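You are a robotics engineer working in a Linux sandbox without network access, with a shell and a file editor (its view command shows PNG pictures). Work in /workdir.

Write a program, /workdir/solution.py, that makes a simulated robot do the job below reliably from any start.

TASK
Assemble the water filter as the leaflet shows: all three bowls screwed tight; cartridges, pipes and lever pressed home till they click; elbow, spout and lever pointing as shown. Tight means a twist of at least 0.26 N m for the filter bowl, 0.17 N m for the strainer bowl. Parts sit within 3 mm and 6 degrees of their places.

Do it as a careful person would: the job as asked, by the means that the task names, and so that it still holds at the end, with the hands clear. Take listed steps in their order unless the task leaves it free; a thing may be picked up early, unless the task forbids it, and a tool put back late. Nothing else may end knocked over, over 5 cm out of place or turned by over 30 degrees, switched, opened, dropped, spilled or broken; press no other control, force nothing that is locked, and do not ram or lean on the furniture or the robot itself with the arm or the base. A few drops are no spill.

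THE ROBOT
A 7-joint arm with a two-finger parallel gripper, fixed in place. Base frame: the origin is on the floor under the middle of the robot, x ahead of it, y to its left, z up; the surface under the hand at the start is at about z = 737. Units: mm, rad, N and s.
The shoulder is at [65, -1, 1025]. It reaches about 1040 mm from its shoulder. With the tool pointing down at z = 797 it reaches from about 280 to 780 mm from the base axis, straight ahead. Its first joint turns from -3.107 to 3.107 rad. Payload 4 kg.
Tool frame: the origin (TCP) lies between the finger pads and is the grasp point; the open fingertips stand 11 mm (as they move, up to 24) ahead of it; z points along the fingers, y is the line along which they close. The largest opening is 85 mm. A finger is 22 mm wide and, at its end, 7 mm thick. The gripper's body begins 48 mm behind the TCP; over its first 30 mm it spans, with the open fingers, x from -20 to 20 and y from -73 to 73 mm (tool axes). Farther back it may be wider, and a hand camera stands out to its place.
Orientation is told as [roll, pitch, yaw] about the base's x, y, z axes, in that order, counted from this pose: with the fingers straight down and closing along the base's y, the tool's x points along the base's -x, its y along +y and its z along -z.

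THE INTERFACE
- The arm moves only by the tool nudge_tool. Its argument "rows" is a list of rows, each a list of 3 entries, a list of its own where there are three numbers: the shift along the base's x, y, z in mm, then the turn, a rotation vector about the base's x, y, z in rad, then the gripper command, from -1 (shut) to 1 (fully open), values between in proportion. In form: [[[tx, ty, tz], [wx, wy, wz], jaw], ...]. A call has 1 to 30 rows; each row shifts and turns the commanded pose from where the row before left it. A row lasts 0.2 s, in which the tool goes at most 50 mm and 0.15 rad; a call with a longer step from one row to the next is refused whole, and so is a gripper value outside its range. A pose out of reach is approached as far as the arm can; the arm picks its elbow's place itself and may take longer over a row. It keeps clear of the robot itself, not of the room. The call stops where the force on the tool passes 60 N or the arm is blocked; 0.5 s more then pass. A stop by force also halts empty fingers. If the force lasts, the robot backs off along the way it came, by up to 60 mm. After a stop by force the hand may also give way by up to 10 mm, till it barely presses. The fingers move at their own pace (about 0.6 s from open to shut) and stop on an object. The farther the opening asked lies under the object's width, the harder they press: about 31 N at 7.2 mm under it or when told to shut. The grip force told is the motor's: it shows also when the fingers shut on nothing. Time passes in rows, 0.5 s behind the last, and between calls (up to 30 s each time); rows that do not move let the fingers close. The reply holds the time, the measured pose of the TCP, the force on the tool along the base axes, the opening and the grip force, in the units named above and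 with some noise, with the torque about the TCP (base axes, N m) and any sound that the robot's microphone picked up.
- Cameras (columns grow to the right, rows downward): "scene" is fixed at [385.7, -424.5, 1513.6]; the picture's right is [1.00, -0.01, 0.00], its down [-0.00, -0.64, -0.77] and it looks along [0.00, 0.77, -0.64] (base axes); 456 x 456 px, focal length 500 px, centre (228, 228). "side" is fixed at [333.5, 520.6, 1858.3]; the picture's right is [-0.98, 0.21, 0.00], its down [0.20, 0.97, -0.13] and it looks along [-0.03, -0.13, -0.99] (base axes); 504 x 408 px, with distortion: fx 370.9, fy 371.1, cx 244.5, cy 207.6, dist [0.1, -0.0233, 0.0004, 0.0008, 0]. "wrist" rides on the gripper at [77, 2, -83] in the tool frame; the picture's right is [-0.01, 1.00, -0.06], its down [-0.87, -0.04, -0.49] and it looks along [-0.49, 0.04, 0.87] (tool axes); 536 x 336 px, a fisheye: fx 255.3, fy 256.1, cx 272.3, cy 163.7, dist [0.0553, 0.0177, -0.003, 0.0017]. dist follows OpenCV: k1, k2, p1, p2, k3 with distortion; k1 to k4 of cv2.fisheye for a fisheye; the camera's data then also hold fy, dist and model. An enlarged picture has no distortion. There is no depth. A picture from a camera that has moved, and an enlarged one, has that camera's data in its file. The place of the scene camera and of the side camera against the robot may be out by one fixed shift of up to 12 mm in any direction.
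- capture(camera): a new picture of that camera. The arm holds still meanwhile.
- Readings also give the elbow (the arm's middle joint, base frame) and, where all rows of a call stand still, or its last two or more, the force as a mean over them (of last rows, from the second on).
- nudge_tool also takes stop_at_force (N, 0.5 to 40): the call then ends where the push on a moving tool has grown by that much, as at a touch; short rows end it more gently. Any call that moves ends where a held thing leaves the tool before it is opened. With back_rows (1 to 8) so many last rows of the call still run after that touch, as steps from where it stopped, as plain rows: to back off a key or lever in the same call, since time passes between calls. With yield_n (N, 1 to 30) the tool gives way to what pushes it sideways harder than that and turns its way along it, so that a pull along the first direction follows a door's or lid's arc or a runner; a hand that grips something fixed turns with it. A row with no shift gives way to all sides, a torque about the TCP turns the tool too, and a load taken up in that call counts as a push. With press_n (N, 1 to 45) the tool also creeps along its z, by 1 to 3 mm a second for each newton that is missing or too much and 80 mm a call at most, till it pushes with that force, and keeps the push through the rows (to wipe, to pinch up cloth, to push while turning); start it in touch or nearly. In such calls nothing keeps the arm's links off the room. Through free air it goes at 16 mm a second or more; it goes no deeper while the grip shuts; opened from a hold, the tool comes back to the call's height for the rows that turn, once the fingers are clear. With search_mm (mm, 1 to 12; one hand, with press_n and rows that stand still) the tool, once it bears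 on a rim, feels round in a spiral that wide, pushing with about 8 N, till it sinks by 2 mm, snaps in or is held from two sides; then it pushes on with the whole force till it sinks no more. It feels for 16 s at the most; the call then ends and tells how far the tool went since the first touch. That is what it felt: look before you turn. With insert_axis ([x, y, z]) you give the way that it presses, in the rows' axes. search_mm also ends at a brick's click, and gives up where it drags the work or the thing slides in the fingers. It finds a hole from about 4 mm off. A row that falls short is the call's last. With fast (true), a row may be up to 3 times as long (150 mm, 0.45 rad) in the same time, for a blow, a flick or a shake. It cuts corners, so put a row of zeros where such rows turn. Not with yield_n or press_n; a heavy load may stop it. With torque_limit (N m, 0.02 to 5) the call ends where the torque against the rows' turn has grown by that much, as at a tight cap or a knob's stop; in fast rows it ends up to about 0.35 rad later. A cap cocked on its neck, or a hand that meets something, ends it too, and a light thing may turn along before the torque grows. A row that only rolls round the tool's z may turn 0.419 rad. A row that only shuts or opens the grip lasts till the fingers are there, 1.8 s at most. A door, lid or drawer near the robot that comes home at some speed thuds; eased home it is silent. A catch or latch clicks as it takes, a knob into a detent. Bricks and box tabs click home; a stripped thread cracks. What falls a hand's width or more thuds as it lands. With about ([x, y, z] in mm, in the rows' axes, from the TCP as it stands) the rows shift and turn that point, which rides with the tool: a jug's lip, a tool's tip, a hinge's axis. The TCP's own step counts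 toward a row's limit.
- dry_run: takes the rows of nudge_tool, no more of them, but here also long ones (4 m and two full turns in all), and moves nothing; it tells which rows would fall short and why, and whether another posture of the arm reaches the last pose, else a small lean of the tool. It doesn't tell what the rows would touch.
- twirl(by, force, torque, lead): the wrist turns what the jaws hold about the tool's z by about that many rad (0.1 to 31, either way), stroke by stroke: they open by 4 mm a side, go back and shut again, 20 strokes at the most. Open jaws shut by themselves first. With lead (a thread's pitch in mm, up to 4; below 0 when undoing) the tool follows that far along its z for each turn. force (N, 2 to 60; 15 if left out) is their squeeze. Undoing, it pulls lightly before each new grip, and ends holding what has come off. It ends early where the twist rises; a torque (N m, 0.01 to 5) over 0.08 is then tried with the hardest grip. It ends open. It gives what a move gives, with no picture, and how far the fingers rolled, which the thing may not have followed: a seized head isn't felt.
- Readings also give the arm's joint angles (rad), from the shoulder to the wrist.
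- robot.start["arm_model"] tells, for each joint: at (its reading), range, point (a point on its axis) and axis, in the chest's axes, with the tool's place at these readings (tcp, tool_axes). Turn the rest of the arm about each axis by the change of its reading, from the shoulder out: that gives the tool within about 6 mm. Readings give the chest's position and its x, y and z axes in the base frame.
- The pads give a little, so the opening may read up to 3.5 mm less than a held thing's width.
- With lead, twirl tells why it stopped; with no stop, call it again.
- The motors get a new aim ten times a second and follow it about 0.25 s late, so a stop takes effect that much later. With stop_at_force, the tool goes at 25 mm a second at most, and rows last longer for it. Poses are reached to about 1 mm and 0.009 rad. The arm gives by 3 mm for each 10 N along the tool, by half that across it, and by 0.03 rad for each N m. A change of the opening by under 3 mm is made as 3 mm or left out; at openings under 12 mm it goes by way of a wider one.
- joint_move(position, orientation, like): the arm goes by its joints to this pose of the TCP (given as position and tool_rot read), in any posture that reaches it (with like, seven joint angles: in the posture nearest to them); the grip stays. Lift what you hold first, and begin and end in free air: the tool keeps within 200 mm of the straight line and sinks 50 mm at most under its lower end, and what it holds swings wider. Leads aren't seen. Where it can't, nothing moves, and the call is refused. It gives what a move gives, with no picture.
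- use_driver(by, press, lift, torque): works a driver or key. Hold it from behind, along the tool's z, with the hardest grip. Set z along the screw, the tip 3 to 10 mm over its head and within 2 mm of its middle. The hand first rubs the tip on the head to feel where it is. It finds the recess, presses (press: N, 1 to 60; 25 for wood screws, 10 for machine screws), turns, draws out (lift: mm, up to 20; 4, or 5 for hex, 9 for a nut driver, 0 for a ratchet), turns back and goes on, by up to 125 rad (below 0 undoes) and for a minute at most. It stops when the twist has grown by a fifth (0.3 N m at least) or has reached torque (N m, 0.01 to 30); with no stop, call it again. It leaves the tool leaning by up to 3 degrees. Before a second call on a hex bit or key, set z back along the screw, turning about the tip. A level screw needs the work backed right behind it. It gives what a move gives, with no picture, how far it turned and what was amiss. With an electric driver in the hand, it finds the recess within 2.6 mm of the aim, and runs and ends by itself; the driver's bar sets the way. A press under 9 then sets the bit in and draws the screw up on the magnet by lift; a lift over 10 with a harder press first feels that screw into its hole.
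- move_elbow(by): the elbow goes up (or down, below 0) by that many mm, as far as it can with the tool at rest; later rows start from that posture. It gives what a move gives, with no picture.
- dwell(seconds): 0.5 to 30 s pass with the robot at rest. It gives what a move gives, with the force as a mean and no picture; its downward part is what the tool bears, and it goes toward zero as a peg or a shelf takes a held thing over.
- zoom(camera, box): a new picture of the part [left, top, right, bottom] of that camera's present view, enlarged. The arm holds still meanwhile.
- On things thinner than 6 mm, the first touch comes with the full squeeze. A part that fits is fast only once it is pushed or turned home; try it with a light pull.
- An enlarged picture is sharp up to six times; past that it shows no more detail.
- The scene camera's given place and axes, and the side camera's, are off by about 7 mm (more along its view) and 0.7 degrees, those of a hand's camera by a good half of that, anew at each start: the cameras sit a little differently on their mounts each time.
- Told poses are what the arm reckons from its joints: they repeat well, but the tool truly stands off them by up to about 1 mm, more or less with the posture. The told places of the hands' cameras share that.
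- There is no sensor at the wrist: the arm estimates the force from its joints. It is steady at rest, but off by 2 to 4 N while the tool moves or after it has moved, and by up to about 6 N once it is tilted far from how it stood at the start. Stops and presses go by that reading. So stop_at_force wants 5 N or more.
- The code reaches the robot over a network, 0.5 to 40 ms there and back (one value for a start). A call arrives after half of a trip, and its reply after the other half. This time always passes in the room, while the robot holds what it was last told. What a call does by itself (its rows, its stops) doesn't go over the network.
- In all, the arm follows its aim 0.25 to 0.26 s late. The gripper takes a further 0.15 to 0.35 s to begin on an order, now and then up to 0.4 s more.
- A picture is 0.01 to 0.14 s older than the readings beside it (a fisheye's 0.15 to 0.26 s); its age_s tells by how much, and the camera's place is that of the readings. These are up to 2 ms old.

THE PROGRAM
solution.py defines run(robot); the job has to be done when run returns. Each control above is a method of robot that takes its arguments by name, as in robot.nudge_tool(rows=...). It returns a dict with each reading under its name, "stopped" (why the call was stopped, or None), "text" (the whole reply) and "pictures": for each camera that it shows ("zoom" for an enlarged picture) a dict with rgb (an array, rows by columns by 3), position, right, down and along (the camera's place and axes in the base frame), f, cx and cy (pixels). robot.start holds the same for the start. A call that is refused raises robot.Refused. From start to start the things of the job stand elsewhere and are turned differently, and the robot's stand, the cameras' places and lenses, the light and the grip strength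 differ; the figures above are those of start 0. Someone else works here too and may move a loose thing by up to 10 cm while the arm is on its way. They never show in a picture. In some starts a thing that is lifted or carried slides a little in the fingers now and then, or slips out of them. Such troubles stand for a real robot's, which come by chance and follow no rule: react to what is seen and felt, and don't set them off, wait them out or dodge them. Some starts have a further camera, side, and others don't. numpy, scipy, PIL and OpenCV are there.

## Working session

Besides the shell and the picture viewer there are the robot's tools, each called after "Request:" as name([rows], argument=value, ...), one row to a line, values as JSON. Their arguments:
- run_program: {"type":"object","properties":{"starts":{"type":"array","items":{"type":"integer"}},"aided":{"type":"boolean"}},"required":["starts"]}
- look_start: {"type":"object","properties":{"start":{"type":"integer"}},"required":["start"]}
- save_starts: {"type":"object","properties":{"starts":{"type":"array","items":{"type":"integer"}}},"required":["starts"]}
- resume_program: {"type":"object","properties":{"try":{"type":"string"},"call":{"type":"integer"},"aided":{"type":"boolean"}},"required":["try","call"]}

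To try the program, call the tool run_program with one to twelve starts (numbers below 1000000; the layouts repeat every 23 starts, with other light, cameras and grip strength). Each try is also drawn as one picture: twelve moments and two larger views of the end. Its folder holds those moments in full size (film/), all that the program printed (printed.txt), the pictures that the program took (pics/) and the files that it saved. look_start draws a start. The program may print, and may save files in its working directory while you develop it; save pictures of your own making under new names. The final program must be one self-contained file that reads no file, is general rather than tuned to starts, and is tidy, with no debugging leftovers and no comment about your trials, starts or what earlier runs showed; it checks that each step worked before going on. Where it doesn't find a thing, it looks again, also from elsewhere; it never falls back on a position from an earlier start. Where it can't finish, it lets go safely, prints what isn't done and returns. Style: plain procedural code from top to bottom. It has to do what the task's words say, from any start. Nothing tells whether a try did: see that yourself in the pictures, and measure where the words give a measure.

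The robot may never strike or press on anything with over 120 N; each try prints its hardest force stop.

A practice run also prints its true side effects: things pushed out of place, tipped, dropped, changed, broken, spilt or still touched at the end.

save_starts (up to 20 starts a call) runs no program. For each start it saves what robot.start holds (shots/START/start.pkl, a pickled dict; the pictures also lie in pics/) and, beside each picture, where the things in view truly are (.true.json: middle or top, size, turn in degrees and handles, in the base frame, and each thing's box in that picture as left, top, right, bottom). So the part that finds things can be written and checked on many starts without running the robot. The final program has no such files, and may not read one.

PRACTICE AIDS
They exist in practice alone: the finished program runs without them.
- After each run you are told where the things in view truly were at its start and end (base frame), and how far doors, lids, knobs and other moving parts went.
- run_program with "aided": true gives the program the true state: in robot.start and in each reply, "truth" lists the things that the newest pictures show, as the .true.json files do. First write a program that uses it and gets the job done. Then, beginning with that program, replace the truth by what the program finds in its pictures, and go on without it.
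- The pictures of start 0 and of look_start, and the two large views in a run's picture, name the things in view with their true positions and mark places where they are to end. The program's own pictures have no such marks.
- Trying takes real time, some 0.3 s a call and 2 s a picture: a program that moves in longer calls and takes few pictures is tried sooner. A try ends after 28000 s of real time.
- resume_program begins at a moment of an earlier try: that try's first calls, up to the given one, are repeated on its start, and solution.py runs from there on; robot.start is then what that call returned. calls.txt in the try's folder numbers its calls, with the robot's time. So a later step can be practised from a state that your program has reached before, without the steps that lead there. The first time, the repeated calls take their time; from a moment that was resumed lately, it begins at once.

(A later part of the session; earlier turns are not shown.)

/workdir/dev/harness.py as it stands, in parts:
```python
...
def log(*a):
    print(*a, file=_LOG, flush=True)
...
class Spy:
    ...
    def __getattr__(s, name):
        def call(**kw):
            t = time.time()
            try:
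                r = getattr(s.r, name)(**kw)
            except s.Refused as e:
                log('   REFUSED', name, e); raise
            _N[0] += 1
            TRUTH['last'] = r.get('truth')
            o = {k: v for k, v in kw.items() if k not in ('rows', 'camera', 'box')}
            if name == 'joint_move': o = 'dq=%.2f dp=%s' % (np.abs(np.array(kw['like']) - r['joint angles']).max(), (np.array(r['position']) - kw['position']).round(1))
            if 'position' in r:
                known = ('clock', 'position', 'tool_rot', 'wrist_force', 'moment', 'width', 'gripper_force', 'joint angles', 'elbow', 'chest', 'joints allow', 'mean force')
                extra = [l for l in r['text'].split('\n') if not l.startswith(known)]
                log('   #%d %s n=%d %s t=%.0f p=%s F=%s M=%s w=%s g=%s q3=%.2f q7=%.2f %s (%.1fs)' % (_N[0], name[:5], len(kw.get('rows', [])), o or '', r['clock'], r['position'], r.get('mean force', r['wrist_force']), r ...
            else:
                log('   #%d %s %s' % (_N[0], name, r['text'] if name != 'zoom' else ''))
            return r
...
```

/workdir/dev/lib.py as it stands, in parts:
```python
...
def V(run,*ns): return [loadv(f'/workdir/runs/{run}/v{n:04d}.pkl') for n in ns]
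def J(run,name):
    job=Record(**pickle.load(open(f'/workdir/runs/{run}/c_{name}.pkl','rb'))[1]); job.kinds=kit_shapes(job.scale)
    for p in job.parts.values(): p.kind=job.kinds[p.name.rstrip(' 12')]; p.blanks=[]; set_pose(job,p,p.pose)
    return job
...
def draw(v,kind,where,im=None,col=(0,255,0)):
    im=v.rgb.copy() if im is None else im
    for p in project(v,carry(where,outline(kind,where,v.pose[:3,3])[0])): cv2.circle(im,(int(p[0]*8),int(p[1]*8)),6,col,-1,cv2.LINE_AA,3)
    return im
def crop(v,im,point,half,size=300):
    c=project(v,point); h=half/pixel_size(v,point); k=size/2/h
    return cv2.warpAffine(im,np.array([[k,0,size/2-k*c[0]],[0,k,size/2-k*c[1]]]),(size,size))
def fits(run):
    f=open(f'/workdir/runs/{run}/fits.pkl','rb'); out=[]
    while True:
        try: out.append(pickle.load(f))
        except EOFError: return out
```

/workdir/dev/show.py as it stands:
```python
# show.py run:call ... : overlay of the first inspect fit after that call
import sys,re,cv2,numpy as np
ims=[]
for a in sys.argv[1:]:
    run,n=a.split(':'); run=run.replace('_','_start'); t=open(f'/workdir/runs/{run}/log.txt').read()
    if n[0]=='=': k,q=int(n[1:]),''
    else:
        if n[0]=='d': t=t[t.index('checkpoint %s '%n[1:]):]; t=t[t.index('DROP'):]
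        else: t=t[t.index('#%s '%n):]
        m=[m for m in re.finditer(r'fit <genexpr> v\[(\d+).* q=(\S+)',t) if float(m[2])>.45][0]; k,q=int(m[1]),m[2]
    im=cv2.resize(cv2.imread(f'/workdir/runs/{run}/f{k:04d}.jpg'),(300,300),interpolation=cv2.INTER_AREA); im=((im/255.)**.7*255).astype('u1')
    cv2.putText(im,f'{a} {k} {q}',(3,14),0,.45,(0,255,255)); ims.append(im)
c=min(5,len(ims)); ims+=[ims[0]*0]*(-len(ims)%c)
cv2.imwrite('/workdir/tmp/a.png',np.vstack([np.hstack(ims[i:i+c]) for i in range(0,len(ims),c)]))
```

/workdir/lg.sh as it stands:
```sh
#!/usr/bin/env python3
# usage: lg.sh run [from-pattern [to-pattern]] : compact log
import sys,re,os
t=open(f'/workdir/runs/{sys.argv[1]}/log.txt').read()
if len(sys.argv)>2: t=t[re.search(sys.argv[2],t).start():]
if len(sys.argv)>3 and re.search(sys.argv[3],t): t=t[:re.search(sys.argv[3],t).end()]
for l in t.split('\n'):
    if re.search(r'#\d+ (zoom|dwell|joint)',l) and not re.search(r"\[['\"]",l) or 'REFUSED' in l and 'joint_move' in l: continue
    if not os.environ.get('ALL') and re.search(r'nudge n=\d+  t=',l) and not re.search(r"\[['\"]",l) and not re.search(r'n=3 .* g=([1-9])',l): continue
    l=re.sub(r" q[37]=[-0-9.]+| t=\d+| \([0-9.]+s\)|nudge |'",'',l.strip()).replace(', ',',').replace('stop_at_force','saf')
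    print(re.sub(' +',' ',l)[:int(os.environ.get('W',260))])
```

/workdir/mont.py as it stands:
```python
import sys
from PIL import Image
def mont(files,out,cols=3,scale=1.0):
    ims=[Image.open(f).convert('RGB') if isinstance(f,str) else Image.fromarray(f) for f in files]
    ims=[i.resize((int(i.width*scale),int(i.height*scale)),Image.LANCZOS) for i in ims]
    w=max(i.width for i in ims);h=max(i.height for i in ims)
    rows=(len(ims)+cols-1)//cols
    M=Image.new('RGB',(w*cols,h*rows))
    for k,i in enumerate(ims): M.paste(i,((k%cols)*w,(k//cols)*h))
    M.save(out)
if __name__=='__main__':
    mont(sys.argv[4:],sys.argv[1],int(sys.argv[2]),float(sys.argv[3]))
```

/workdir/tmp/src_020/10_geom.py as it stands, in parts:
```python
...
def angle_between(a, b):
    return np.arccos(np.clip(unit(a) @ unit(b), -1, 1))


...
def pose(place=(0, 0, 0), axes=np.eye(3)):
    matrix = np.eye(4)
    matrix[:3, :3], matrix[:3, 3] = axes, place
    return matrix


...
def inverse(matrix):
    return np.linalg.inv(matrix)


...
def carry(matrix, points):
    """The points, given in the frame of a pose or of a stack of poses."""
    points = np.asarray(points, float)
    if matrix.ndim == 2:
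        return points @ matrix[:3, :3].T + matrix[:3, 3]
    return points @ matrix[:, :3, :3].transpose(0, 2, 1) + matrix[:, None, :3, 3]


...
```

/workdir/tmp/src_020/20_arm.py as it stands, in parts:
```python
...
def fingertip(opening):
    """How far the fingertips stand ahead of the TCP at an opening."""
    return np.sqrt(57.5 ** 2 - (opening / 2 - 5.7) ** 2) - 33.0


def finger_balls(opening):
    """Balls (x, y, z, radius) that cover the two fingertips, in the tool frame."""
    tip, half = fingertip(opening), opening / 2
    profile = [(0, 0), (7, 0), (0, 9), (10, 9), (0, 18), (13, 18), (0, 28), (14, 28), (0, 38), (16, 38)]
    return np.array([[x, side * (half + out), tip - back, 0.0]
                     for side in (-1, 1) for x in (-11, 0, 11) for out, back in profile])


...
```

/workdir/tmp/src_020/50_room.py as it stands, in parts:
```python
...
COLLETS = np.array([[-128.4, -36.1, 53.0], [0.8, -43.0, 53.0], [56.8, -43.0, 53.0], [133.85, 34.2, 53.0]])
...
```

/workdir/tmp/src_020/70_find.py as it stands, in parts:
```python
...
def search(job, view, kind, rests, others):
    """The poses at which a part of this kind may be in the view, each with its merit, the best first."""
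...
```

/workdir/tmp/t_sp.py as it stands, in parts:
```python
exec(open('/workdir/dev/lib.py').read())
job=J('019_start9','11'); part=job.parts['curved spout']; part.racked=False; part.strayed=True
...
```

```bash
cd /workdir && W=190 ./lg.sh 020_start56 'checkpoint 9' 'lay_down' 2>/dev/null | grep -v recheck | sed -E 's/; the commanded.*//; s/stopped in row/row/' | head -40
```

```text
checkpoint 9 630 real 3033
fit <genexpr> v[636,639] q=0.72 d=[ 0.1 0.1 -0.1] rot=[0.0,-0.0,0.0]
> plan_moves inlet elbow [(3.5,tilt 105 w 45,False)] @639
fit reach_for v[643] q=0.74 d=[ 0.2 0.2 -0. ] rot=[-0.0,0.0,0.0]
#644 n=6 {saf: 9} p=[770.3,193.9,762.9] F=[0.9,-1.9,2.1] M=[0.23,0.35,0.17] w=67.5 g=0.0 
#645 n=3 p=[772.9,193.2,770.7] F=[0.2,-2.04,3.24] M=[0.12,0.23,-0.07] w=26.9 g=1.8 [stops so far: 1,the hardest at 60 N,row 1: the force on the tool passed its limit at 60 N (the 
#646 n=3 p=[772.9,193.0,770.7] F=[-0.03,0.49,-0.21] M=[0.01,0.13,0.05] w=53.0 g=0.0 [stops so far: 1,the hardest at 60 N]
#647 n=5 p=[769.4,194.8,823.8] F=[0.2,-1.7,0.6] M=[0.28,0.25,0.03] w=53.0 g=0.1 [stops so far: 1,the hardest at 60 N]
> grasp inlet elbow False @647
#648 joint n=0 dq=0.02 dp=[0.3 0.3 0.4] p=[714.7,163.5,1023.2] F=[-0.6,-0.1,1.0] M=[0.02,0.12,-0.21] w=53.0 g=0.0 [stops so far: 1,the hardest at 60 N]
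#649 dwell n=0 {seconds: 0.5} p=[713.9,163.3,1022.9] F=[1.07,0.43,0.75] M=[-0.02,0.38,-0.22] w=53.0 g=0.0 [stops so far: 1,the hardest at 60 N]
#651 joint n=0 dq=0.02 dp=[-0. 0.1 -0.4] p=[740.0,170.1,907.0] F=[0.6,-0.3,0.3] M=[0.04,0.23,-0.06] w=53.0 g=0.1 [stops so far: 1,the hardest at 60 N]
#652 dwell n=0 {seconds: 0.5} p=[740.1,170.2,907.2] F=[0.84,-0.27,0.38] M=[0.05,0.23,-0.06] w=53.0 g=0.0 [stops so far: 1,the hardest at 60 N]
#654 joint n=0 dq=0.01 dp=[-0. 0.1 -0.6] p=[749.6,137.8,902.3] F=[-0.2,0.4,0.6] M=[-0.05,0.07,-0.02] w=53.0 g=0.0 [stops so far: 1,the hardest at 60 N]
#655 dwell n=0 {seconds: 0.5} p=[749.7,137.7,902.6] F=[-0.17,0.32,0.62] M=[-0.03,0.12,-0.01] w=53.0 g=0.0 [stops so far: 1,the hardest at 60 N]
fit <genexpr> v[653,656] q=0.73 d=[ 0.4 -0.3 -0. ] rot=[0.0,0.0,-0.01]
> plan_moves inlet elbow [(4.1,tilt 105 w 45,False)] @656
#657 n=3 p=[749.7,137.7,902.6] F=[-0.19,0.28,0.54] M=[-0.04,0.09,-0.01] w=67.1 g=0.0 [stops so far: 1,the hardest at 60 N]
#658 joint n=0 dq=0.01 dp=[ 0.3 1.1 -0.3] p=[785.5,189.4,823.2] F=[-1.3,-1.1,0.8] M=[0.22,-0.08,0.06] w=67.1 g=0.0 [stops so far: 1,the hardest at 60 N]
#659 dwell n=0 {seconds: 0.5} p=[785.5,188.2,823.4] F=[-0.81,-1.75,1.39] M=[0.26,0.13,0.08] w=67.1 g=0.1 [stops so far: 1,the hardest at 60 N]
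fit reach_for v[660] q=0.75 d=[ 0.3 0.1 -0. ] rot=[-0.0,0.0,0.0]
#661 n=6 {saf: 9} p=[785.2,188.2,763.7] F=[1.0,-1.2,1.1] M=[0.12,0.36,0.19] w=67.1 g=0.1 [stops so far: 1,the hardest at 60 N]
#662 n=3 p=[786.8,187.4,768.1] F=[2.01,-1.6,4.89] M=[0.02,0.5,0.04] w=35.9 g=0.9 [stops so far: 1,the hardest at 60 N]
#663 n=3 p=[786.7,187.4,768.4] F=[2.53,-0.76,2.19] M=[0.09,0.51,0.07] w=53.0 g=0.0 [stops so far: 1,the hardest at 60 N]
#664 n=5 p=[785.5,188.4,823.7] F=[1.3,-1.3,-0.7] M=[0.38,0.35,0.09] w=53.0 g=0.1 [stops so far: 1,the hardest at 60 N]
> grasp inlet elbow False @664
#665 joint n=0 dq=0.01 dp=[-0.7 -0.2 0.4] p=[728.7,157.5,1023.2] F=[-1.5,2.1,1.3] M=[-0.32,-0.06,-0.22] w=53.0 g=0.1 [stops so far: 1,the hardest at 60 N]
#666 dwell n=0 {seconds: 0.5} p=[728.8,157.4,1023.1] F=[-1.4,1.97,1.19] M=[-0.3,-0.03,-0.22] w=53.0 g=0.1 [stops so far: 1,the hardest at 60 N]
#668 joint n=0 dq=0.04 dp=[0.2 0.1 0.5] p=[740.6,169.8,907.9] F=[0.3,0.4,0.5] M=[-0.11,0.21,-0.08] w=53.0 g=0.1 [stops so far: 1,the hardest at 60 N]
#669 dwell n=0 {seconds: 0.5} p=[740.5,170.0,907.7] F=[0.39,0.52,0.66] M=[-0.15,0.25,-0.1] w=53.0 g=0.0 [stops so far: 1,the hardest at 60 N]
#671 joint n=0 dq=0.01 dp=[ 0.2 -0.2 -0.4] p=[750.2,137.2,902.5] F=[0.9,-0.9,0.9] M=[0.2,0.36,0.09] w=53.0 g=0.0 [stops so far: 1,the hardest at 60 N]
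#672 dwell n=0 {seconds: 0.5} p=[750.2,137.3,902.6] F=[0.26,-0.06,0.76] M=[-0.02,0.18,0.03] w=53.0 g=0.0 [stops so far: 1,the hardest at 60 N]
fit <genexpr> v[670,673] q=0.73 d=[ 6.7 -0.6 0.2] rot=[0.0,-0.0,0.02]
> inspect inlet elbow False @673
#674 joint n=0 dq=0.02 dp=[-0.1 -0.2 -0.1] p=[729.3,157.5,1022.7] F=[1.9,1.2,1.2] M=[-0.18,0.45,-0.09] w=53.0 g=0.0 [stops so far: 1,the hardest at 60 N]
#675 dwell n=0 {seconds: 0.5} p=[729.3,157.8,1023.1] F=[1.81,1.26,1.1] M=[-0.17,0.43,-0.09] w=53.0 g=0.0 [stops so far: 1,the hardest at 60 N]
#677 joint n=0 dq=0.04 dp=[-0. -0.1 -0.3] p=[788.3,158.2,862.9] F=[1.1,-0.4,2.0] M=[0.13,0.42,0.05] w=53.0 g=0.2 [stops so far: 1,the hardest at 60 N]
#678 dwell n=0 {seconds: 0.5} p=[788.3,158.2,863.1] F=[1.34,-0.24,1.9] M=[0.13,0.47,0.06] w=53.0 g=0.0 [stops so far: 1,the hardest at 60 N]
#680 joint n=0 dq=0.04 dp=[0.3 0.3 0.3] p=[788.7,159.1,913.9] F=[0.5,0.9,0.7] M=[-0.08,0.22,-0.05] w=53.0 g=0.1 [stops so far: 1,the hardest at 60 N]
#681 joint n=0 dq=0.02 dp=[-0.6 0.1 -0.1] p=[755.9,137.3,902.8] F=[-0.4,0.0,1.2] M=[0.11,0.22,-0.08] w=53.0 g=0.1 [stops so far: 1,the hardest at 60 N]
```

```bash
cd /workdir && cat > dev/screws.py <<'E'
import re,glob,sys
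for d in sum((sorted(glob.glob(f'/workdir/runs/{a}*')) for a in sys.argv[1:]),[]):
    s=[];g=0
    for l in open(d+'/log.txt'):
        if 'clear_sweep' in l: s=[];g=0
        m=re.search(r"nudge n=(\d+) \{'torque_limit': ([\d.]+)\}.* g=(\S+)",l)
        if m:
            lim=round(float(m[2]),2); r=re.search(r'stopped in row (\d+)',l); g=max(g,float(m[3]))
            k={1.0:'|',.56:'f',.47:'f',.36:'s',.27:'s'}.get(lim,'c')
            s.append(k+(r[1] if r else ''))
        m=re.match(r'> screw_tight (\w+) .* (True|False)',l)
        if m: line='%s %s g%.0f %s %s'%(d[-2:],m[1][:3],g,' '.join(s).replace(' | ','|')[-75:],m[2][0]); pend=1
        m=re.match(r'> examine .*bowl.* foot (\S+)',l)
        if m and s: print(line,m[1]); s=[]
E
python dev/screws.py 020
```

```text
46 fil g84 f f|| f f|| f s s s15 c s3 c6 c4 T 37.8
46 fil g84 f f|| f f|| f s s s18 c s5 c6 c4 T 38.0
46 str g83 f|f|f|f|f s9 c s|s s|s s|s s|s3 c14 c4 T 32.3
47 fil g60 f f|| f f|| f s s s14 c5 c4 T 37.7
47 fil g60 f f|| f f|| f s s s15 c4 c4 T 37.8
47 str g60 f|f|f|f s|s s|s s13 c s7 c5 c4 T 32.3
48 fil g36 f f|| f s s|| s17 c s5 c6 c4 T 37.8
48 fil g36 f f|| f f s s|| s16 c22 c25 T 37.8
48 str g36 f|f|f|f|f|f s s12 c|s s|s3 c s4 c s8 c s8 c3 c4 T 32.8
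49 fil g61 f f|| f s s|| s s9 c6 c4 T 37.3
49 fil g62 f f|| f s s|| s s8 c5 c4 T 37.4
49 str g60 f|f|f|f|f s s|s s|s s|s11 c18 c4 T 32.2
50 fil g50 f f|| f f|| f s s s s3 c4 c11 T 37.3
50 fil g50 f f|| f f|| f s s s25 c10 c4 T 37.7
50 str g50 f|f s|s s|s3 c4 c25 T 36.5
50 str g50 f|f|s8 c s s|s s|s s|s4 c s5 c5 c4 T 32.4
51 fil g42 f f|| f f|| f s s24 c5 c15 T 37.9
51 fil g42 f f|| f f|| f s s s5 c4 c4 T 38.1
51 str g42 f|f|f|f s|s s|s s|s s22 c4 c4 T 32.4
52 fil g40 f f|| f s s|| s20 c4 c4 T 38.4
52 fil g40 f f|| f f s20 c|| s19 c4 c4 T 38.2
52 str g40 f|f|f|f|f s|s s|s s|s s4 c5 c4 T 32.4
53 fil g70 f f|| f f s9 c s|| s8 c s7 c4 c4 T 38.2
53 fil g71 f f|| f f s|| s21 c4 c4 T 38.2
53 str g70 f|f|f|f|f s s|s3 c s5 c s s15 c|s s|s3 c4 c4 T 32.8
54 fil g78 f f|| f f s s|| s27 c5 c4 T 37.7
54 fil g78 f f|| f f s s|| s27 c6 c4 T 37.9
54 str g77 f|f|f|f|f s s|s s|s s|s5 c s s18 c4 c4 T 32.8
55 fil g39 f f|| f f s|| s s7 c s4 c6 c4 T 38.3
55 fil g39 f f|| f f s|| s s8 c s3 c6 c4 T 38.0
55 str g39 f|f|f|f|f s s|s s|s s|s5 c s13 c16 c5 T 33.8
56 fil g60 f f|| f f|| f s s s25 c10 c4 T 38.2
56 fil g60 f f|| f f|| f s s19 c15 c4 T 38.2
56 str g61 f|f|f|f s|s s|s s|s s22 c4 c4 T 32.4
57 fil g60 f f|| f f s|| s25 c5 c4 T 38.1
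57 fil g62 f f|| f f s|| s16 c s6 c4 c4 T 38.0
57 str g60 f|f|f|f s|s s|s s|s3 c s3 c5 c4 T 33.1
```

```bash
cd /workdir && sed -i "s/known = ('clock',/known = ('stops so far', 'clock',/" dev/harness.py && cat > tmp/t_e.py <<'E'
exec(open('/workdir/dev/lib.py').read())
import re
# all elbow/lever grasps: tool in part frame, lowest finger point, result
for d in sorted(glob.glob('/workdir/runs/02[0]*')):
    run=os.path.basename(d); t=open(d+'/log.txt').read(); s=t[t.index('checkpoint 9 '):t.index('STEP 9 ')]
    job=J(run,'9'); F={ns[0]:w for who,ns,g,w,q in fits(run) if who=='reach_for'}
    for m in re.finditer(r'fit reach_for v\[(\d+)\].*\n.*p=\[(.*?)\].* w=(\S+).*\n.*p=\[(.*?)\] F=\[(.*?)\].* w=(\S+) g=(\S+)',s):
        n=int(m[1]); v=V(run,n)[0]; w=F[n]
        if w[2,2]>.9: continue
        p0,p1=(np.array(eval(m[k])) for k in (2,4)); tool=pose(p0,v.tool[:3,:3]); h=inverse(w)@tool
        wd=46.2*job.scale if float(m[3])>45 else 11.5
        f=carry(tool,finger_balls(wd)[:,:3])
        print(run[-2:],n,'tip',(carry(h,Z*fingertip(wd))/job.scale).round(1),'z',h[:3,2].round(2),'y',h[:3,1].round(2),'low %.1f'%(f[:,2].min()-job.level),'head %.1f barb %.1f'%tuple(carry(w,np.array([[0,0,46],[37,0,46.]])*job.scale)[:,2]-job.level),'rise %.1f'%(p1-p0)[2],m[3],m[6],m[7])
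E
OMP_NUM_THREADS=1 python tmp/t_e.py && python dev/show.py 020_56:=636 020_56:=639 020_56:=643 020_56:=660 020_56:=673
```

```text
46 607 tip [13.7  2.9 45.8] z [ 0.    0.97 -0.26] y [-1.  0. -0.] low 4.0 head 9.0 barb 9.0 rise 0.4 68.8 46.4 77.0
47 597 tip [ 2.  -0.9  3.8] z [ 0.12  0.87 -0.48] y [-0.96 -0.02 -0.28] low 1.2 head 8.5 barb 8.0 rise 0.9 27.3 11.9 49.4
47 639 tip [13.7 -1.5 38.6] z [-0.01  0.5  -0.86] y [-1.   -0.    0.01] low -0.6 head 8.5 barb 7.7 rise 0.0 69.6 47.6 62.3
48 572 tip [ 4.3 -5.4  6.9] z [ 0.34  0.82 -0.46] y [-0.76 -0.05 -0.65] low 5.4 head 9.2 barb 8.3 rise 0.1 50.4 12.4 30.8
48 605 tip [-0.7 -2.9 16. ] z [-0.    0.71 -0.71] y [-1.  0.  0.] low 1.4 head 9.7 barb 5.2 rise 0.8 34.7 12.0 33.1
49 624 tip [14.4  2.2 37.9] z [ 0.    0.87 -0.5 ] y [-1.  0. -0.] low 1.0 head 8.6 barb 8.5 rise 0.4 67.9 45.5 63.0
50 634 tip [ 5.4 -2.9  5.4] z [ 0.38  0.77 -0.5 ] y [-0.76 -0.05 -0.65] low 1.2 head 7.8 barb 7.6 rise 0.7 41.2 11.9 40.5
50 663 tip [ 0.4 -1.9 15.1] z [-0.01  0.87 -0.5 ] y [-1.   -0.    0.01] low 2.3 head 7.5 barb 4.1 rise 0.0 34.8 11.3 44.3
50 690 tip [ 0.5 -1.4 15.2] z [-0.    0.87 -0.5 ] y [ 1.   -0.   -0.01] low 2.0 head 8.2 barb 4.4 rise -0.2 31.9 11.3 41.8
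50 718 tip [13.7  3.1 44.9] z [-0.    0.97 -0.26] y [-1.   -0.   -0.01] low 1.6 head 7.8 barb 6.9 rise 0.0 66.1 43.5 41.1
51 582 tip [13.5  2.9 45.5] z [ 0.    0.97 -0.26] y [-1. -0. -0.] low 3.9 head 8.9 barb 9.0 rise 0.3 54.3 46.8 35.2
52 591 tip [20.8  1.1 47.1] z [-0.41  0.91  0.06] y [-0.14  0.   -0.99] low 2.1 head 9.0 barb 8.6 rise 0.8 22.4 12.0 39.4
52 617 tip [ 0.2  3.7 16. ] z [ 0.   -0.71 -0.71] y [ 1. -0.  0.] low 2.8 head 8.7 barb 7.9 rise -0.2 34.1 12.0 35.3
52 712 tip [-1.3  2.7 16. ] z [ 0.17 -0.69 -0.7 ] y [ 0.97  0.25 -0.  ] low 1.6 head 10.1 barb 5.3 rise 0.0 34.8 12.0 36.6
52 758 tip [14.4  2.7 45. ] z [-0.    0.97 -0.26] y [1. 0. 0.] low 3.2 head 9.0 barb 8.2 rise -0.1 69.9 47.2 32.7
53 583 tip [13.9  0.9 39.3] z [-0.    0.87 -0.5 ] y [-1. -0.  0.] low 3.0 head 9.4 barb 9.4 rise 0.1 70.3 48.3 72.3
54 587 tip [ 3.8 -2.2  6.1] z [ 0.1   0.97 -0.24] y [-0.85 -0.04 -0.53] low 6.1 head 9.3 barb 9.1 rise 0.7 50.7 12.9 57.1
54 621 tip [-0.3 -3.3 16.8] z [-0.    0.71 -0.71] y [-1. -0.  0.] low 2.1 head 10.1 barb 5.2 rise 0.1 36.0 12.9 56.3
55 592 tip [ 3.7 -0.9  4.3] z [ 0.14  0.91 -0.4 ] y [-0.91 -0.03 -0.41] low 2.1 head 8.7 barb 8.0 rise 0.4 44.0 12.0 33.3
55 622 tip [ 0.3 -3.  16.1] z [-0.    0.71 -0.71] y [ 1.  0. -0.] low 1.7 head 10.0 barb 5.4 rise 0.1 32.4 11.6 29.8
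55 649 tip [ 0.4 -4.  16.2] z [-0.    0.71 -0.71] y [ 1.   -0.   -0.01] low 2.4 head 9.8 barb 5.2 rise -0.1 34.8 11.6 28.8
55 676 tip [-0.2 -3.4 16.8] z [ 0.    0.71 -0.71] y [ 1. -0.  0.] low 2.5 head 10.6 barb 5.4 rise 0.4 34.8 11.6 29.0
55 703 tip [-0.6 -3.4 15.2] z [-0.    0.71 -0.71] y [ 1.   -0.   -0.01] low 1.7 head 9.7 barb 5.1 rise 0.0 34.8 11.6 29.1
55 732 tip [14.4 -2.7 38.8] z [-0.01  0.5  -0.87] y [-1.   -0.    0.01] low 1.1 head 8.3 barb 8.1 rise 0.0 67.6 45.6 39.6
56 643 tip [14.1  3.4 46.6] z [0.   0.97 0.26] y [ 1.   -0.   -0.01] low 1.9 head 8.9 barb 8.9 rise 7.8 67.5 26.9 1.8
56 660 tip [13.9  2.5 46.4] z [0.   0.97 0.26] y [ 1.  0. -0.] low 2.7 head 8.9 barb 8.9 rise 4.4 67.1 35.9 0.9
56 722 tip [ 4.5  2.  17.3] z [ 0.23  0.97 -0.02] y [-0.83  0.18 -0.53] low 2.8 head 9.5 barb 5.1 rise 1.4 35.1 11.3 50.0
56 750 tip [14.   2.1 38.5] z [-0.    0.87 -0.5 ] y [-1. -0. -0.] low 0.8 head 9.0 barb 8.3 rise 1.6 67.9 45.2 51.0
57 561 tip [13.8 -0.7 38.4] z [ 0.    0.71 -0.71] y [1. 0. 0.] low 1.8 head 9.4 barb 9.0 rise 0.1 70.6 47.9 56.4
```

View /workdir/tmp/a.png

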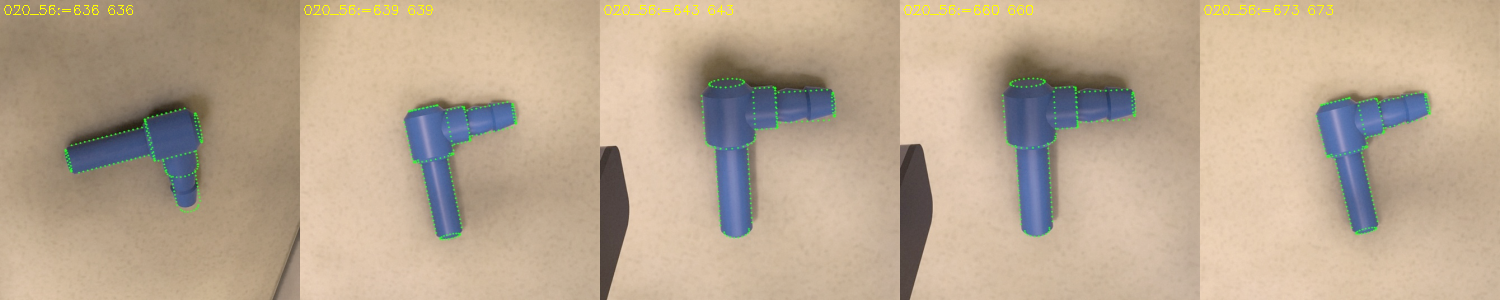

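```bash
cd /workdir && python dev/story.py 020 | sed -E 's/T\([^)]*\) ?//g' | grep -E "==|^9 |lay.*lay" | paste - - | cut -c1-200
```

```text
== 020_start46	9 ok @594  P1.8 put E34.7/0 pressT pp E33.2/0
== 020_start47	9 ok @584  p4.7 lay P1.9 put E34.9/0 pressT pp E33.5/0
== 020_start48	9 ok @557  p5.7 lay P3.7 put E34.1/0 pressT pp E33.2/0
== 020_start49	9 ok @611  P1.9 put E34.5/0 pressT pp E33.2/0
== 020_start50	9 ok @619  p5.8 lay p4.2 lay p4.3 lay P2.1 put E34.5/0 pressT pp E32.7/0
== 020_start51	9 ok @569  P2.2 put E34.1/0 pressT pp E33.1/0
== 020_start52	9 ok @577  p4.9 #596left lost lay P3.7 put! lay P4.0 put! lay P2.6 put E35.0/0 pressT pp E33.6/0
== 020_start53	9 ok @570  P2.9 put E34.5/0 pressT pp E33.5/0
== 020_start54	9 ok @573  p4.8 lay P3.3 put E34.7/0 pressT pp E33.3/0
== 020_start55	9 ok @578  p4.5 lay p3.7 lay p3.7 lay p3.7 lay p3.7 lay P1.4 put E35.4/0 pressT pp E34.1/0
== 020_start56	9 ok @630  p3.5 #645FORCE60 g! p4.1 g! iii p7.2 lay P2.1 put E35.1/0 pressT pp E32.8/0
== 020_start57	9 ok @548  P2.2 put E34.8/0 pressT pp E33.5/0
```

```bash
cd /workdir && cat > tmp/t_l.py <<'E'
exec(open('/workdir/dev/lib.py').read())
import re
rows=[]
for d in sorted(glob.glob('/workdir/runs/020*')+glob.glob('/workdir/runs/019*')):
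    run=os.path.basename(d); t=open(d+'/log.txt').read()
    job=J(run,'1'); F={ns[0]:w for who,ns,g,w,q in fits(run) if who=='reach_for'}
    if run[:3]=='020':
        foot=[float(x) for x in re.findall(r'TRUE \w+ cartridge.* foot (\S+)',t)]
        print(run[-2:],'true-level %.1f'%(np.mean(foot)-32.7),'scale %.3f'%job.scale,end='; ')
    for m in re.finditer(r'fit reach_for v\[(\d+)\].*\n.*p=\[(.*?)\] F=\[(.*?)\].* w=(\S+).*\n.*n=3 .*p=\[(.*?)\] F=\[(.*?)\].* w=(\S+) g=(\S+)',t):
        n=int(m[1]); v=V(run,n)[0]
        p0,f0,p1,f1=(np.array(eval(m[k])) for k in (2,3,5,6)); tool=pose(p0,v.tool[:3,:3])
        f=carry(tool,finger_balls(max(float(m[7]),0))[:,:3]); low=f[:,2].min()-job.level
        if low<1.6 and float(m[8])>1: rows.append((low,run[-2:],np.degrees(angle_between(tool[:3,2],-Z)),float(m[7]),(p1-p0)[2],f1[2]))
print()
for r in sorted(rows): print('low %.1f %s tilt %d w %d rise %.1f F %.1f'%r,end=' | ')
E
OMP_NUM_THREADS=1 python tmp/t_l.py
```

```text
46 true-level -0.7 scale 1.008; 47 true-level 0.7 scale 1.032; 48 true-level -0.1 scale 1.032; 49 true-level -0.1 scale 0.989; 50 true-level 0.1 scale 0.946; 51 true-level -0.2 scale 1.011; 52 true-level -0.3 scale 1.023; 53 true-level 0.1 scale 1.051; 54 true-level 0.3 scale 1.073; 55 true-level 0.4 scale 0.989; 56 true-level -0.5 scale 0.976; 57 true-level 0.5 scale 1.043; 
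low -0.6 47 tilt 55 w 47 rise 0.0 F 0.8 | low 0.0 56 tilt 19 w 26 rise 7.8 F 3.2 | low 0.7 25 tilt 30 w 37 rise 0.4 F -4.6 | low 0.7 48 tilt 30 w 37 rise 0.0 F 0.8 | low 0.7 10 tilt 25 w 45 rise 1.3 F 0.6 | low 0.8 56 tilt 25 w 45 rise 1.6 F 1.8 | low 0.8 26 tilt 30 w 36 rise 0.1 F -0.3 | low 0.9 25 tilt 28 w 20 rise 0.1 F -1.6 | low 0.9 49 tilt 25 w 45 rise 0.4 F -0.0 | low 1.0 11 tilt 1 w 12 rise 0.2 F 0.8 | low 1.0 10 tilt 15 w 51 rise 0.2 F 0.7 | low 1.1 55 tilt 55 w 45 rise 0.0 F -2.2 | low 1.1 53 tilt 15 w 32 rise 1.1 F -1.4 | low 1.2 53 tilt 14 w 32 rise 0.3 F -0.1 | low 1.2 47 tilt 25 w 11 rise 0.9 F 1.1 | low 1.2 50 tilt 35 w 11 rise 0.7 F 3.1 | low 1.3 55 tilt 45 w 31 rise 0.3 F -0.7 | low 1.3 11 tilt 14 w 32 rise 0.1 F 0.7 | low 1.3 t6 tilt 14 w 67 rise 1.7 F 3.6 | low 1.3 51 tilt 30 w 36 rise 0.0 F 1.4 | low 1.4 t9 tilt 22 w 23 rise -0.2 F -0.1 | low 1.4 57 tilt 15 w 32 rise 0.2 F 1.9 | low 1.4 48 tilt 40 w 12 rise 0.8 F -1.8 | low 1.4 10 tilt 14 w 35 rise 0.5 F -1.3 | low 1.4 48 tilt 0 w 12 rise 0.3 F -0.2 | low 1.5 11 tilt 14 w 32 rise 0.3 F 0.9 | low 1.5 t6 tilt 14 w 32 rise 0.1 F 2.3 | low 1.5 t9 tilt 60 w 35 rise 0.0 F -1.6 | low 1.5 50 tilt 11 w 43 rise 0.0 F 3.9 | low 1.6 26 tilt 4 w 45 rise 0.3 F -0.6 | 
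```

```bash
cd /workdir && W=170 ./lg.sh 020_start52 'checkpoint 9' '#712' 2>/dev/null | grep -v -e recheck -e genexpr | sed -E 's/; the commanded.*//; s/stopped in row/row/; s/the force on the tool changed.*/SAF/; s/ M=\[[^]]*\]//' | head -60; echo; W=170 ./lg.sh 020_start48 'checkpoint 11' 'lay_down' 2>/dev/null | grep -v -e recheck -e genexpr | sed -E 's/; the commanded.*//; s/stopped in row/row/; s/the force on the tool changed.*/SAF/; s/ M=\[[^]]*\]//' | head -40
```

```text
checkpoint 9 577 real 2699
> plan_moves inlet elbow [(4.9,tilt 90 w 11,False)] @586
fit reach_for v[591] q=0.66 d=[0.3 0.2 0. ] rot=[-0.0,-0.0,0.0]
#592 n=6 {saf: 9} p=[765.5,107.4,765.6] F=[1.3,0.6,0.7] w=22.4 g=0.0 
#593 n=3 p=[765.7,107.2,766.4] F=[2.01,0.99,1.77] w=12.0 g=39.4 
#594 n=6 {saf: 12} p=[766.7,111.4,826.4] F=[0.2,1.4,-0.1] w=12.0 g=39.5 
#596 joint n=0 dq=1.00 dp=[65.6 -7.6 42.2] p=[681.3,85.0,834.5] F=[-0.9,0.6,-0.4] w=1.2 g=0.1 [stopped: the held thing left the tool
> travel False @596
> see_in_hand False @597
> give_up_for_lost None @598
> hover None @598
> lay_down None @598
> plan_moves inlet elbow [(3.7,tilt 45 w 12,True)] @613
fit reach_for v[617] q=0.70 d=[ 0.1 -0.1 0. ] rot=[-0.0,0.0,0.01]
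#618 n=5 {saf: 9} p=[718.6,-2.4,764.7] F=[-0.9,-0.8,-0.4] w=34.1 g=0.0 
#619 n=3 p=[718.5,-2.3,764.5] F=[-0.83,-0.7,-0.32] w=12.0 g=35.3 
#620 n=7 {saf: 12} p=[718.6,-3.9,825.0] F=[-0.7,0.8,-0.2] w=12.0 g=35.8 
fit see_in_hand v[625,626] q=0.66 d=[-0.1 0.1 0.4] rot=[0.0,-0.0,0.0]
fit see_in_hand v[625,626] q=0.72 d=[ 2.9 0.2 -0.1] rot=[-0.02,0.3,0.0]
fit see_in_hand v[630,631] q=0.69 d=[ 0.1 -0.1 -0.1] rot=[0.01,0.0,-0.0]
fit see_in_hand v[630,631] q=0.71 d=[ 0.4 -0.1 -0. ] rot=[0.0,0.0,-0.0]
fit track_manifold v[632,633] q=0.69 d=[-3.4 -0.9 0. ] rot=[0.0,0.0,0.0]
#634 n=2 {saf: 9} p=[253.0,441.5,824.6] F=[-0.3,0.9,-0.5] w=12.0 g=36.3 
#635 n=1 {saf: 9} p=[253.8,441.3,820.0] F=[0.2,1.2,-0.5] w=12.0 g=35.8 
#636 n=20 {saf: 7} p=[252.8,441.4,813.5] F=[-0.2,0.5,-0.1] w=12.0 g=36.1 ["row 11: SAF
fit see_in_hand v[640,641] q=0.74 d=[-0. -0.1 0.1] rot=[0.0,0.0,-0.0]
fit see_in_hand v[640,641] q=0.73 d=[-0. -0.1 0. ] rot=[0.0,0.0,-0.0]
fit track_manifold v[642,643] q=0.73 d=[-0.2 0. 0. ] rot=[0.0,0.0,0.0]
#644 n=2 {saf: 9} p=[253.5,441.7,825.3] F=[0.2,1.4,-1.1] w=12.0 g=35.9 
#645 n=1 {saf: 9} p=[253.3,440.5,820.2] F=[-0.2,1.5,-1.1] w=12.0 g=36.2 
#646 n=20 {saf: 7} p=[252.1,440.4,811.7] F=[-0.4,1.0,-0.7] w=12.0 g=36.0 ["row 12: SAF
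#647 n=2 {press_n: 8,insert_axis: [0,0,-1],search_mm: 3} p=[251.8,439.9,809.6] F=[-1.59,1.38,7.92] w=12.0 g=35.6 [the tool went since the first touch: 
#648 n=10 {saf: 14} p=[251.9,439.9,809.5] F=[0.7,0.7,1.3] w=12.0 g=35.5 ["row 9: SAF
fit see_in_hand v[650,651] q=0.59 d=[0. 0. 0.] rot=[-0.0,0.0,0.0]
fit see_in_hand v[650,651] q=0.70 d=[3.8 0.4 4. ] rot=[0.01,-0.31,-0.0]
fit see_in_hand v[655,656] q=0.62 d=[ 0.1 -0.2 -0.2] rot=[0.0,0.0,-0.0]
fit see_in_hand v[655,656] q=0.63 d=[ 0.2 -0.1 -0.2] rot=[0.0,-0.0,-0.0]
fit track_manifold v[657,658] q=0.72 d=[ 3.7 0. -0. ] rot=[-0.0,-0.0,-0.0]
#659 n=2 {saf: 9} p=[251.3,440.9,829.8] F=[0.2,0.2,-0.9] w=12.0 g=35.6 
#660 n=1 {saf: 9} p=[250.7,440.7,824.3] F=[-0.1,-0.1,-0.9] w=12.0 g=35.6 
#661 n=20 {saf: 7} p=[250.3,440.6,823.1] F=[-0.3,-0.3,-0.2] w=12.0 g=36.1 ["row 6: SAF
#662 n=2 {press_n: 8,insert_axis: [0,0,-1],search_mm: 3} p=[242.5,442.2,816.0] F=[-0.48,-0.19,6.83] w=12.0 g=35.9 [the tool went since the first tou
#663 n=3 p=[241.8,442.1,836.3] F=[-0.4,0.9,-0.9] w=12.0 g=36.1 
fit see_in_hand v[666,667] q=0.59 d=[-0.1 0.1 0.1] rot=[-0.01,-0.0,-0.0]
fit see_in_hand v[666,667] q=0.74 d=[-8.2 -0.4 -2.9] rot=[0.01,-0.16,0.0]
fit see_in_hand v[670,671] q=0.76 d=[ 0.1 -0.1 -0.4] rot=[-0.01,-0.0,-0.0]
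fit see_in_hand v[670,671] q=0.78 d=[ 1.5 1.4 -0.5] rot=[-0.02,-0.0,-0.24]
fit track_manifold v[672,673] q=0.72 d=[-0.3 1. 0. ] rot=[0.0,0.0,0.0]
#674 n=2 {saf: 9} p=[265.0,427.3,836.0] F=[-0.1,0.0,-0.1] w=12.0 g=35.6 
#675 n=1 {saf: 9} p=[265.1,427.7,830.2] F=[-0.7,-0.6,-0.7] w=12.0 g=35.9 
#676 n=19 {saf: 7} p=[265.4,428.0,825.1] F=[0.3,-0.9,0.2] w=12.0 g=35.5 ["row 10: SAF
#677 n=2 {press_n: 8,insert_axis: [0,0,-1],search_mm: 3} p=[268.2,431.2,818.1] F=[-0.09,-1.06,6.53] w=12.0 g=36.0 [the tool went since the first touch
#678 n=8 {saf: 14} p=[268.1,431.1,818.0] F=[0.0,-0.8,0.6] w=12.0 g=35.9 ["row 8: SAF
fit see_in_hand v[680,681] q=0.62 d=[0. 0. 0.2] rot=[-0.0,-0.0,-0.0]
fit see_in_hand v[680,681] q=0.70 d=[2. 2.5 2.4] rot=[0.0,-0.01,-0.16]
#682 n=3 p=[268.0,431.5,840.0] F=[-1.7,-0.7,-1.5] w=12.0 g=35.7 
> put_on_seat False foot [ 0.2 7.7 67.7] @682
> hover None @682
fit see_in_hand v[687,688] q=0.50 d=[-0.1 -0.3 0. ] rot=[0.0,0.0,0.01]
fit see_in_hand v[687,688] q=0.69 d=[ 0.2 -0.9 1.4] rot=[-0.29,0.0,0.04]

checkpoint 11 726 real 3049
> plan_moves curved spout [(2.0,tilt 60 w 12,True)] @735
fit reach_for v[740] q=0.75 d=[-0.2 -0.2 -0. ] rot=[0.0,-0.0,0.0]
#741 n=6 {saf: 9} p=[787.8,231.0,910.1] F=[1.2,-1.9,-0.4] w=34.7 g=0.1 
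#742 n=3 p=[787.8,231.3,911.2] F=[1.61,-2.0,-0.79] w=12.0 g=26.7 
#743 n=6 {saf: 12} p=[788.1,231.0,970.9] F=[0.3,-1.5,-2.2] w=12.0 g=27.1 
fit see_in_hand v[747,748] q=0.67 d=[-0.7 -0.4 -0.1] rot=[-0.01,0.01,0.01]
fit see_in_hand v[747,748] q=0.72 d=[0.8 1.8 1. ] rot=[-0.0,0.01,0.17]
fit see_in_hand v[751,752] q=0.65 d=[-0. -0.3 0.1] rot=[-0.0,0.0,0.01]
fit see_in_hand v[751,752] q=0.73 d=[0.9 3.3 2.9] rot=[-0.0,0.01,0.25]
fit see_in_hand v[755,756] q=0.82 d=[-0.5 -0.5 0. ] rot=[-0.01,0.01,0.01]
fit see_in_hand v[755,756] q=0.81 d=[-0.3 -0.6 0. ] rot=[-0.01,0.0,0.01]
fit track_manifold v[757,758] q=0.69 d=[ 0.1 -0.8 0. ] rot=[-0.0,-0.0,0.01]
#759 n=2 {saf: 9} p=[594.2,312.6,966.1] F=[-0.7,-2.4,-0.7] w=12.0 g=26.3 
#760 n=1 {saf: 9} p=[594.0,312.0,962.5] F=[0.9,-1.8,0.8] w=12.0 g=26.8 
#761 n=22 {saf: 7} p=[594.4,311.9,962.3] F=[0.9,-1.1,0.7] w=12.0 g=27.0 ["row 7: SAF
fit see_in_hand v[765,766] q=0.82 d=[-0.4 0.2 0.1] rot=[0.0,-0.0,0.01]
fit see_in_hand v[765,766] q=0.81 d=[-0.2 -0. 0.2] rot=[0.0,0.0,0.01]
fit track_manifold v[767,768] q=0.69 d=[ 3.1 0.2 -0. ] rot=[0.0,0.0,0.0]
#769 n=2 {saf: 9} p=[597.9,313.2,965.8] F=[-1.3,-1.8,-1.4] w=12.0 g=26.9 
#770 n=1 {saf: 9} p=[597.7,313.1,962.4] F=[0.0,-1.7,0.2] w=12.0 g=26.5 
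#771 n=22 {saf: 7} p=[598.0,313.0,962.2] F=[0.9,-2.0,0.5] w=12.0 g=26.7 ["row 8: SAF
#772 n=2 {press_n: 8,insert_axis: [0,0,-1],search_mm: 3} p=[599.4,314.7,961.0] F=[1.35,-3.27,6.09] w=12.0 g=26.8 [the tool went since the first touch: [
fit see_in_hand v[776,777] q=0.71 d=[-0. 0.2 0. ] rot=[0.0,-0.0,0.0]
fit see_in_hand v[776,777] q=0.72 d=[-0.6 0.4 0.5] rot=[0.0,0.01,0.0]
fit track_manifold v[778,779] q=0.71 d=[-0.9 -0.1 -0. ] rot=[0.0,0.0,-0.0]
#780 n=2 {saf: 9} p=[596.5,313.6,966.6] F=[-0.4,-2.0,-2.9] w=12.0 g=26.3 
#781 n=1 {saf: 9} p=[596.5,313.2,960.9] F=[1.0,-1.1,-1.9] w=12.0 g=26.4 
#782 n=20 {saf: 7} p=[596.9,312.7,960.8] F=[1.3,-1.0,-1.1] w=12.0 g=26.3 ["row 7: SAF
#783 n=2 {press_n: 8,insert_axis: [0,0,-1],search_mm: 3} p=[597.1,311.0,958.9] F=[1.06,-3.23,6.07] w=12.0 g=26.2 [the tool went since the first touch: 
fit see_in_hand v[787,788] q=0.69 d=[0.5 0.8 0.1] rot=[0.01,-0.02,0.0]
fit see_in_hand v[787,788] q=0.75 d=[-2.9 0.1 1.5] rot=[0.01,0.01,-0.15]
fit see_in_hand v[791,792] q=0.66 d=[ 0.2 -0. -0. ] rot=[0.0,-0.0,-0.0]
fit see_in_hand v[791,792] q=0.78 d=[0.7 1.8 0.8] rot=[0.01,0.02,0.17]
fit see_in_hand v[795,796] q=0.76 d=[-0. -0.1 0.1] rot=[-0.0,0.0,-0.0]
fit see_in_hand v[795,796] q=0.79 d=[-0.7 -0.2 0.9] rot=[-0.0,0.02,0.0]
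fit track_manifold v[797,798] q=0.70 d=[-0.1 -0. -0. ] rot=[0.0,-0.0,-0.0]
#799 n=2 {saf: 9} p=[596.9,312.3,964.4] F=[-0.4,-1.3,-0.2] w=12.0 g=27.0 
#800 n=1 {saf: 9} p=[597.1,311.9,959.6] F=[-0.4,-2.6,1.4] w=12.0 g=26.5 
#801 n=21 {saf: 7} p=[597.3,311.7,959.4] F=[1.3,-2.2,1.0] w=12.0 g=26.6 ["row 8: SAF
```

```bash
cd /workdir && cat > tmp/t_s.py <<'E'
exec(open('/workdir/dev/lib.py').read())
run='020_start48'; job=J(run,'11'); F=fits(run); k=job.kinds['curved spout']; ims=[]
def last(who,n): return [f for f in F if f[0]==who and n in f[1]][-1][3]
for a,b in ((755,757),(765,767),(776,778),(795,797)):
    w,m=last('see_in_hand',a),last('track_manifold',b); row=[]
    for v in V(run,b,b+1):
        im=draw(v,job.kinds['manifold'],m,draw(v,k,w),(255,0,0)); row.append(crop(v,im,carry(m,COLLETS[3]*job.scale)+10*Z,32,360))
    ims.append(np.vstack(row))
Image.fromarray(np.hstack(ims)).save('/workdir/tmp/a.png')
E
OMP_NUM_THREADS=1 python tmp/t_s.py
```

```text
(no output)
```

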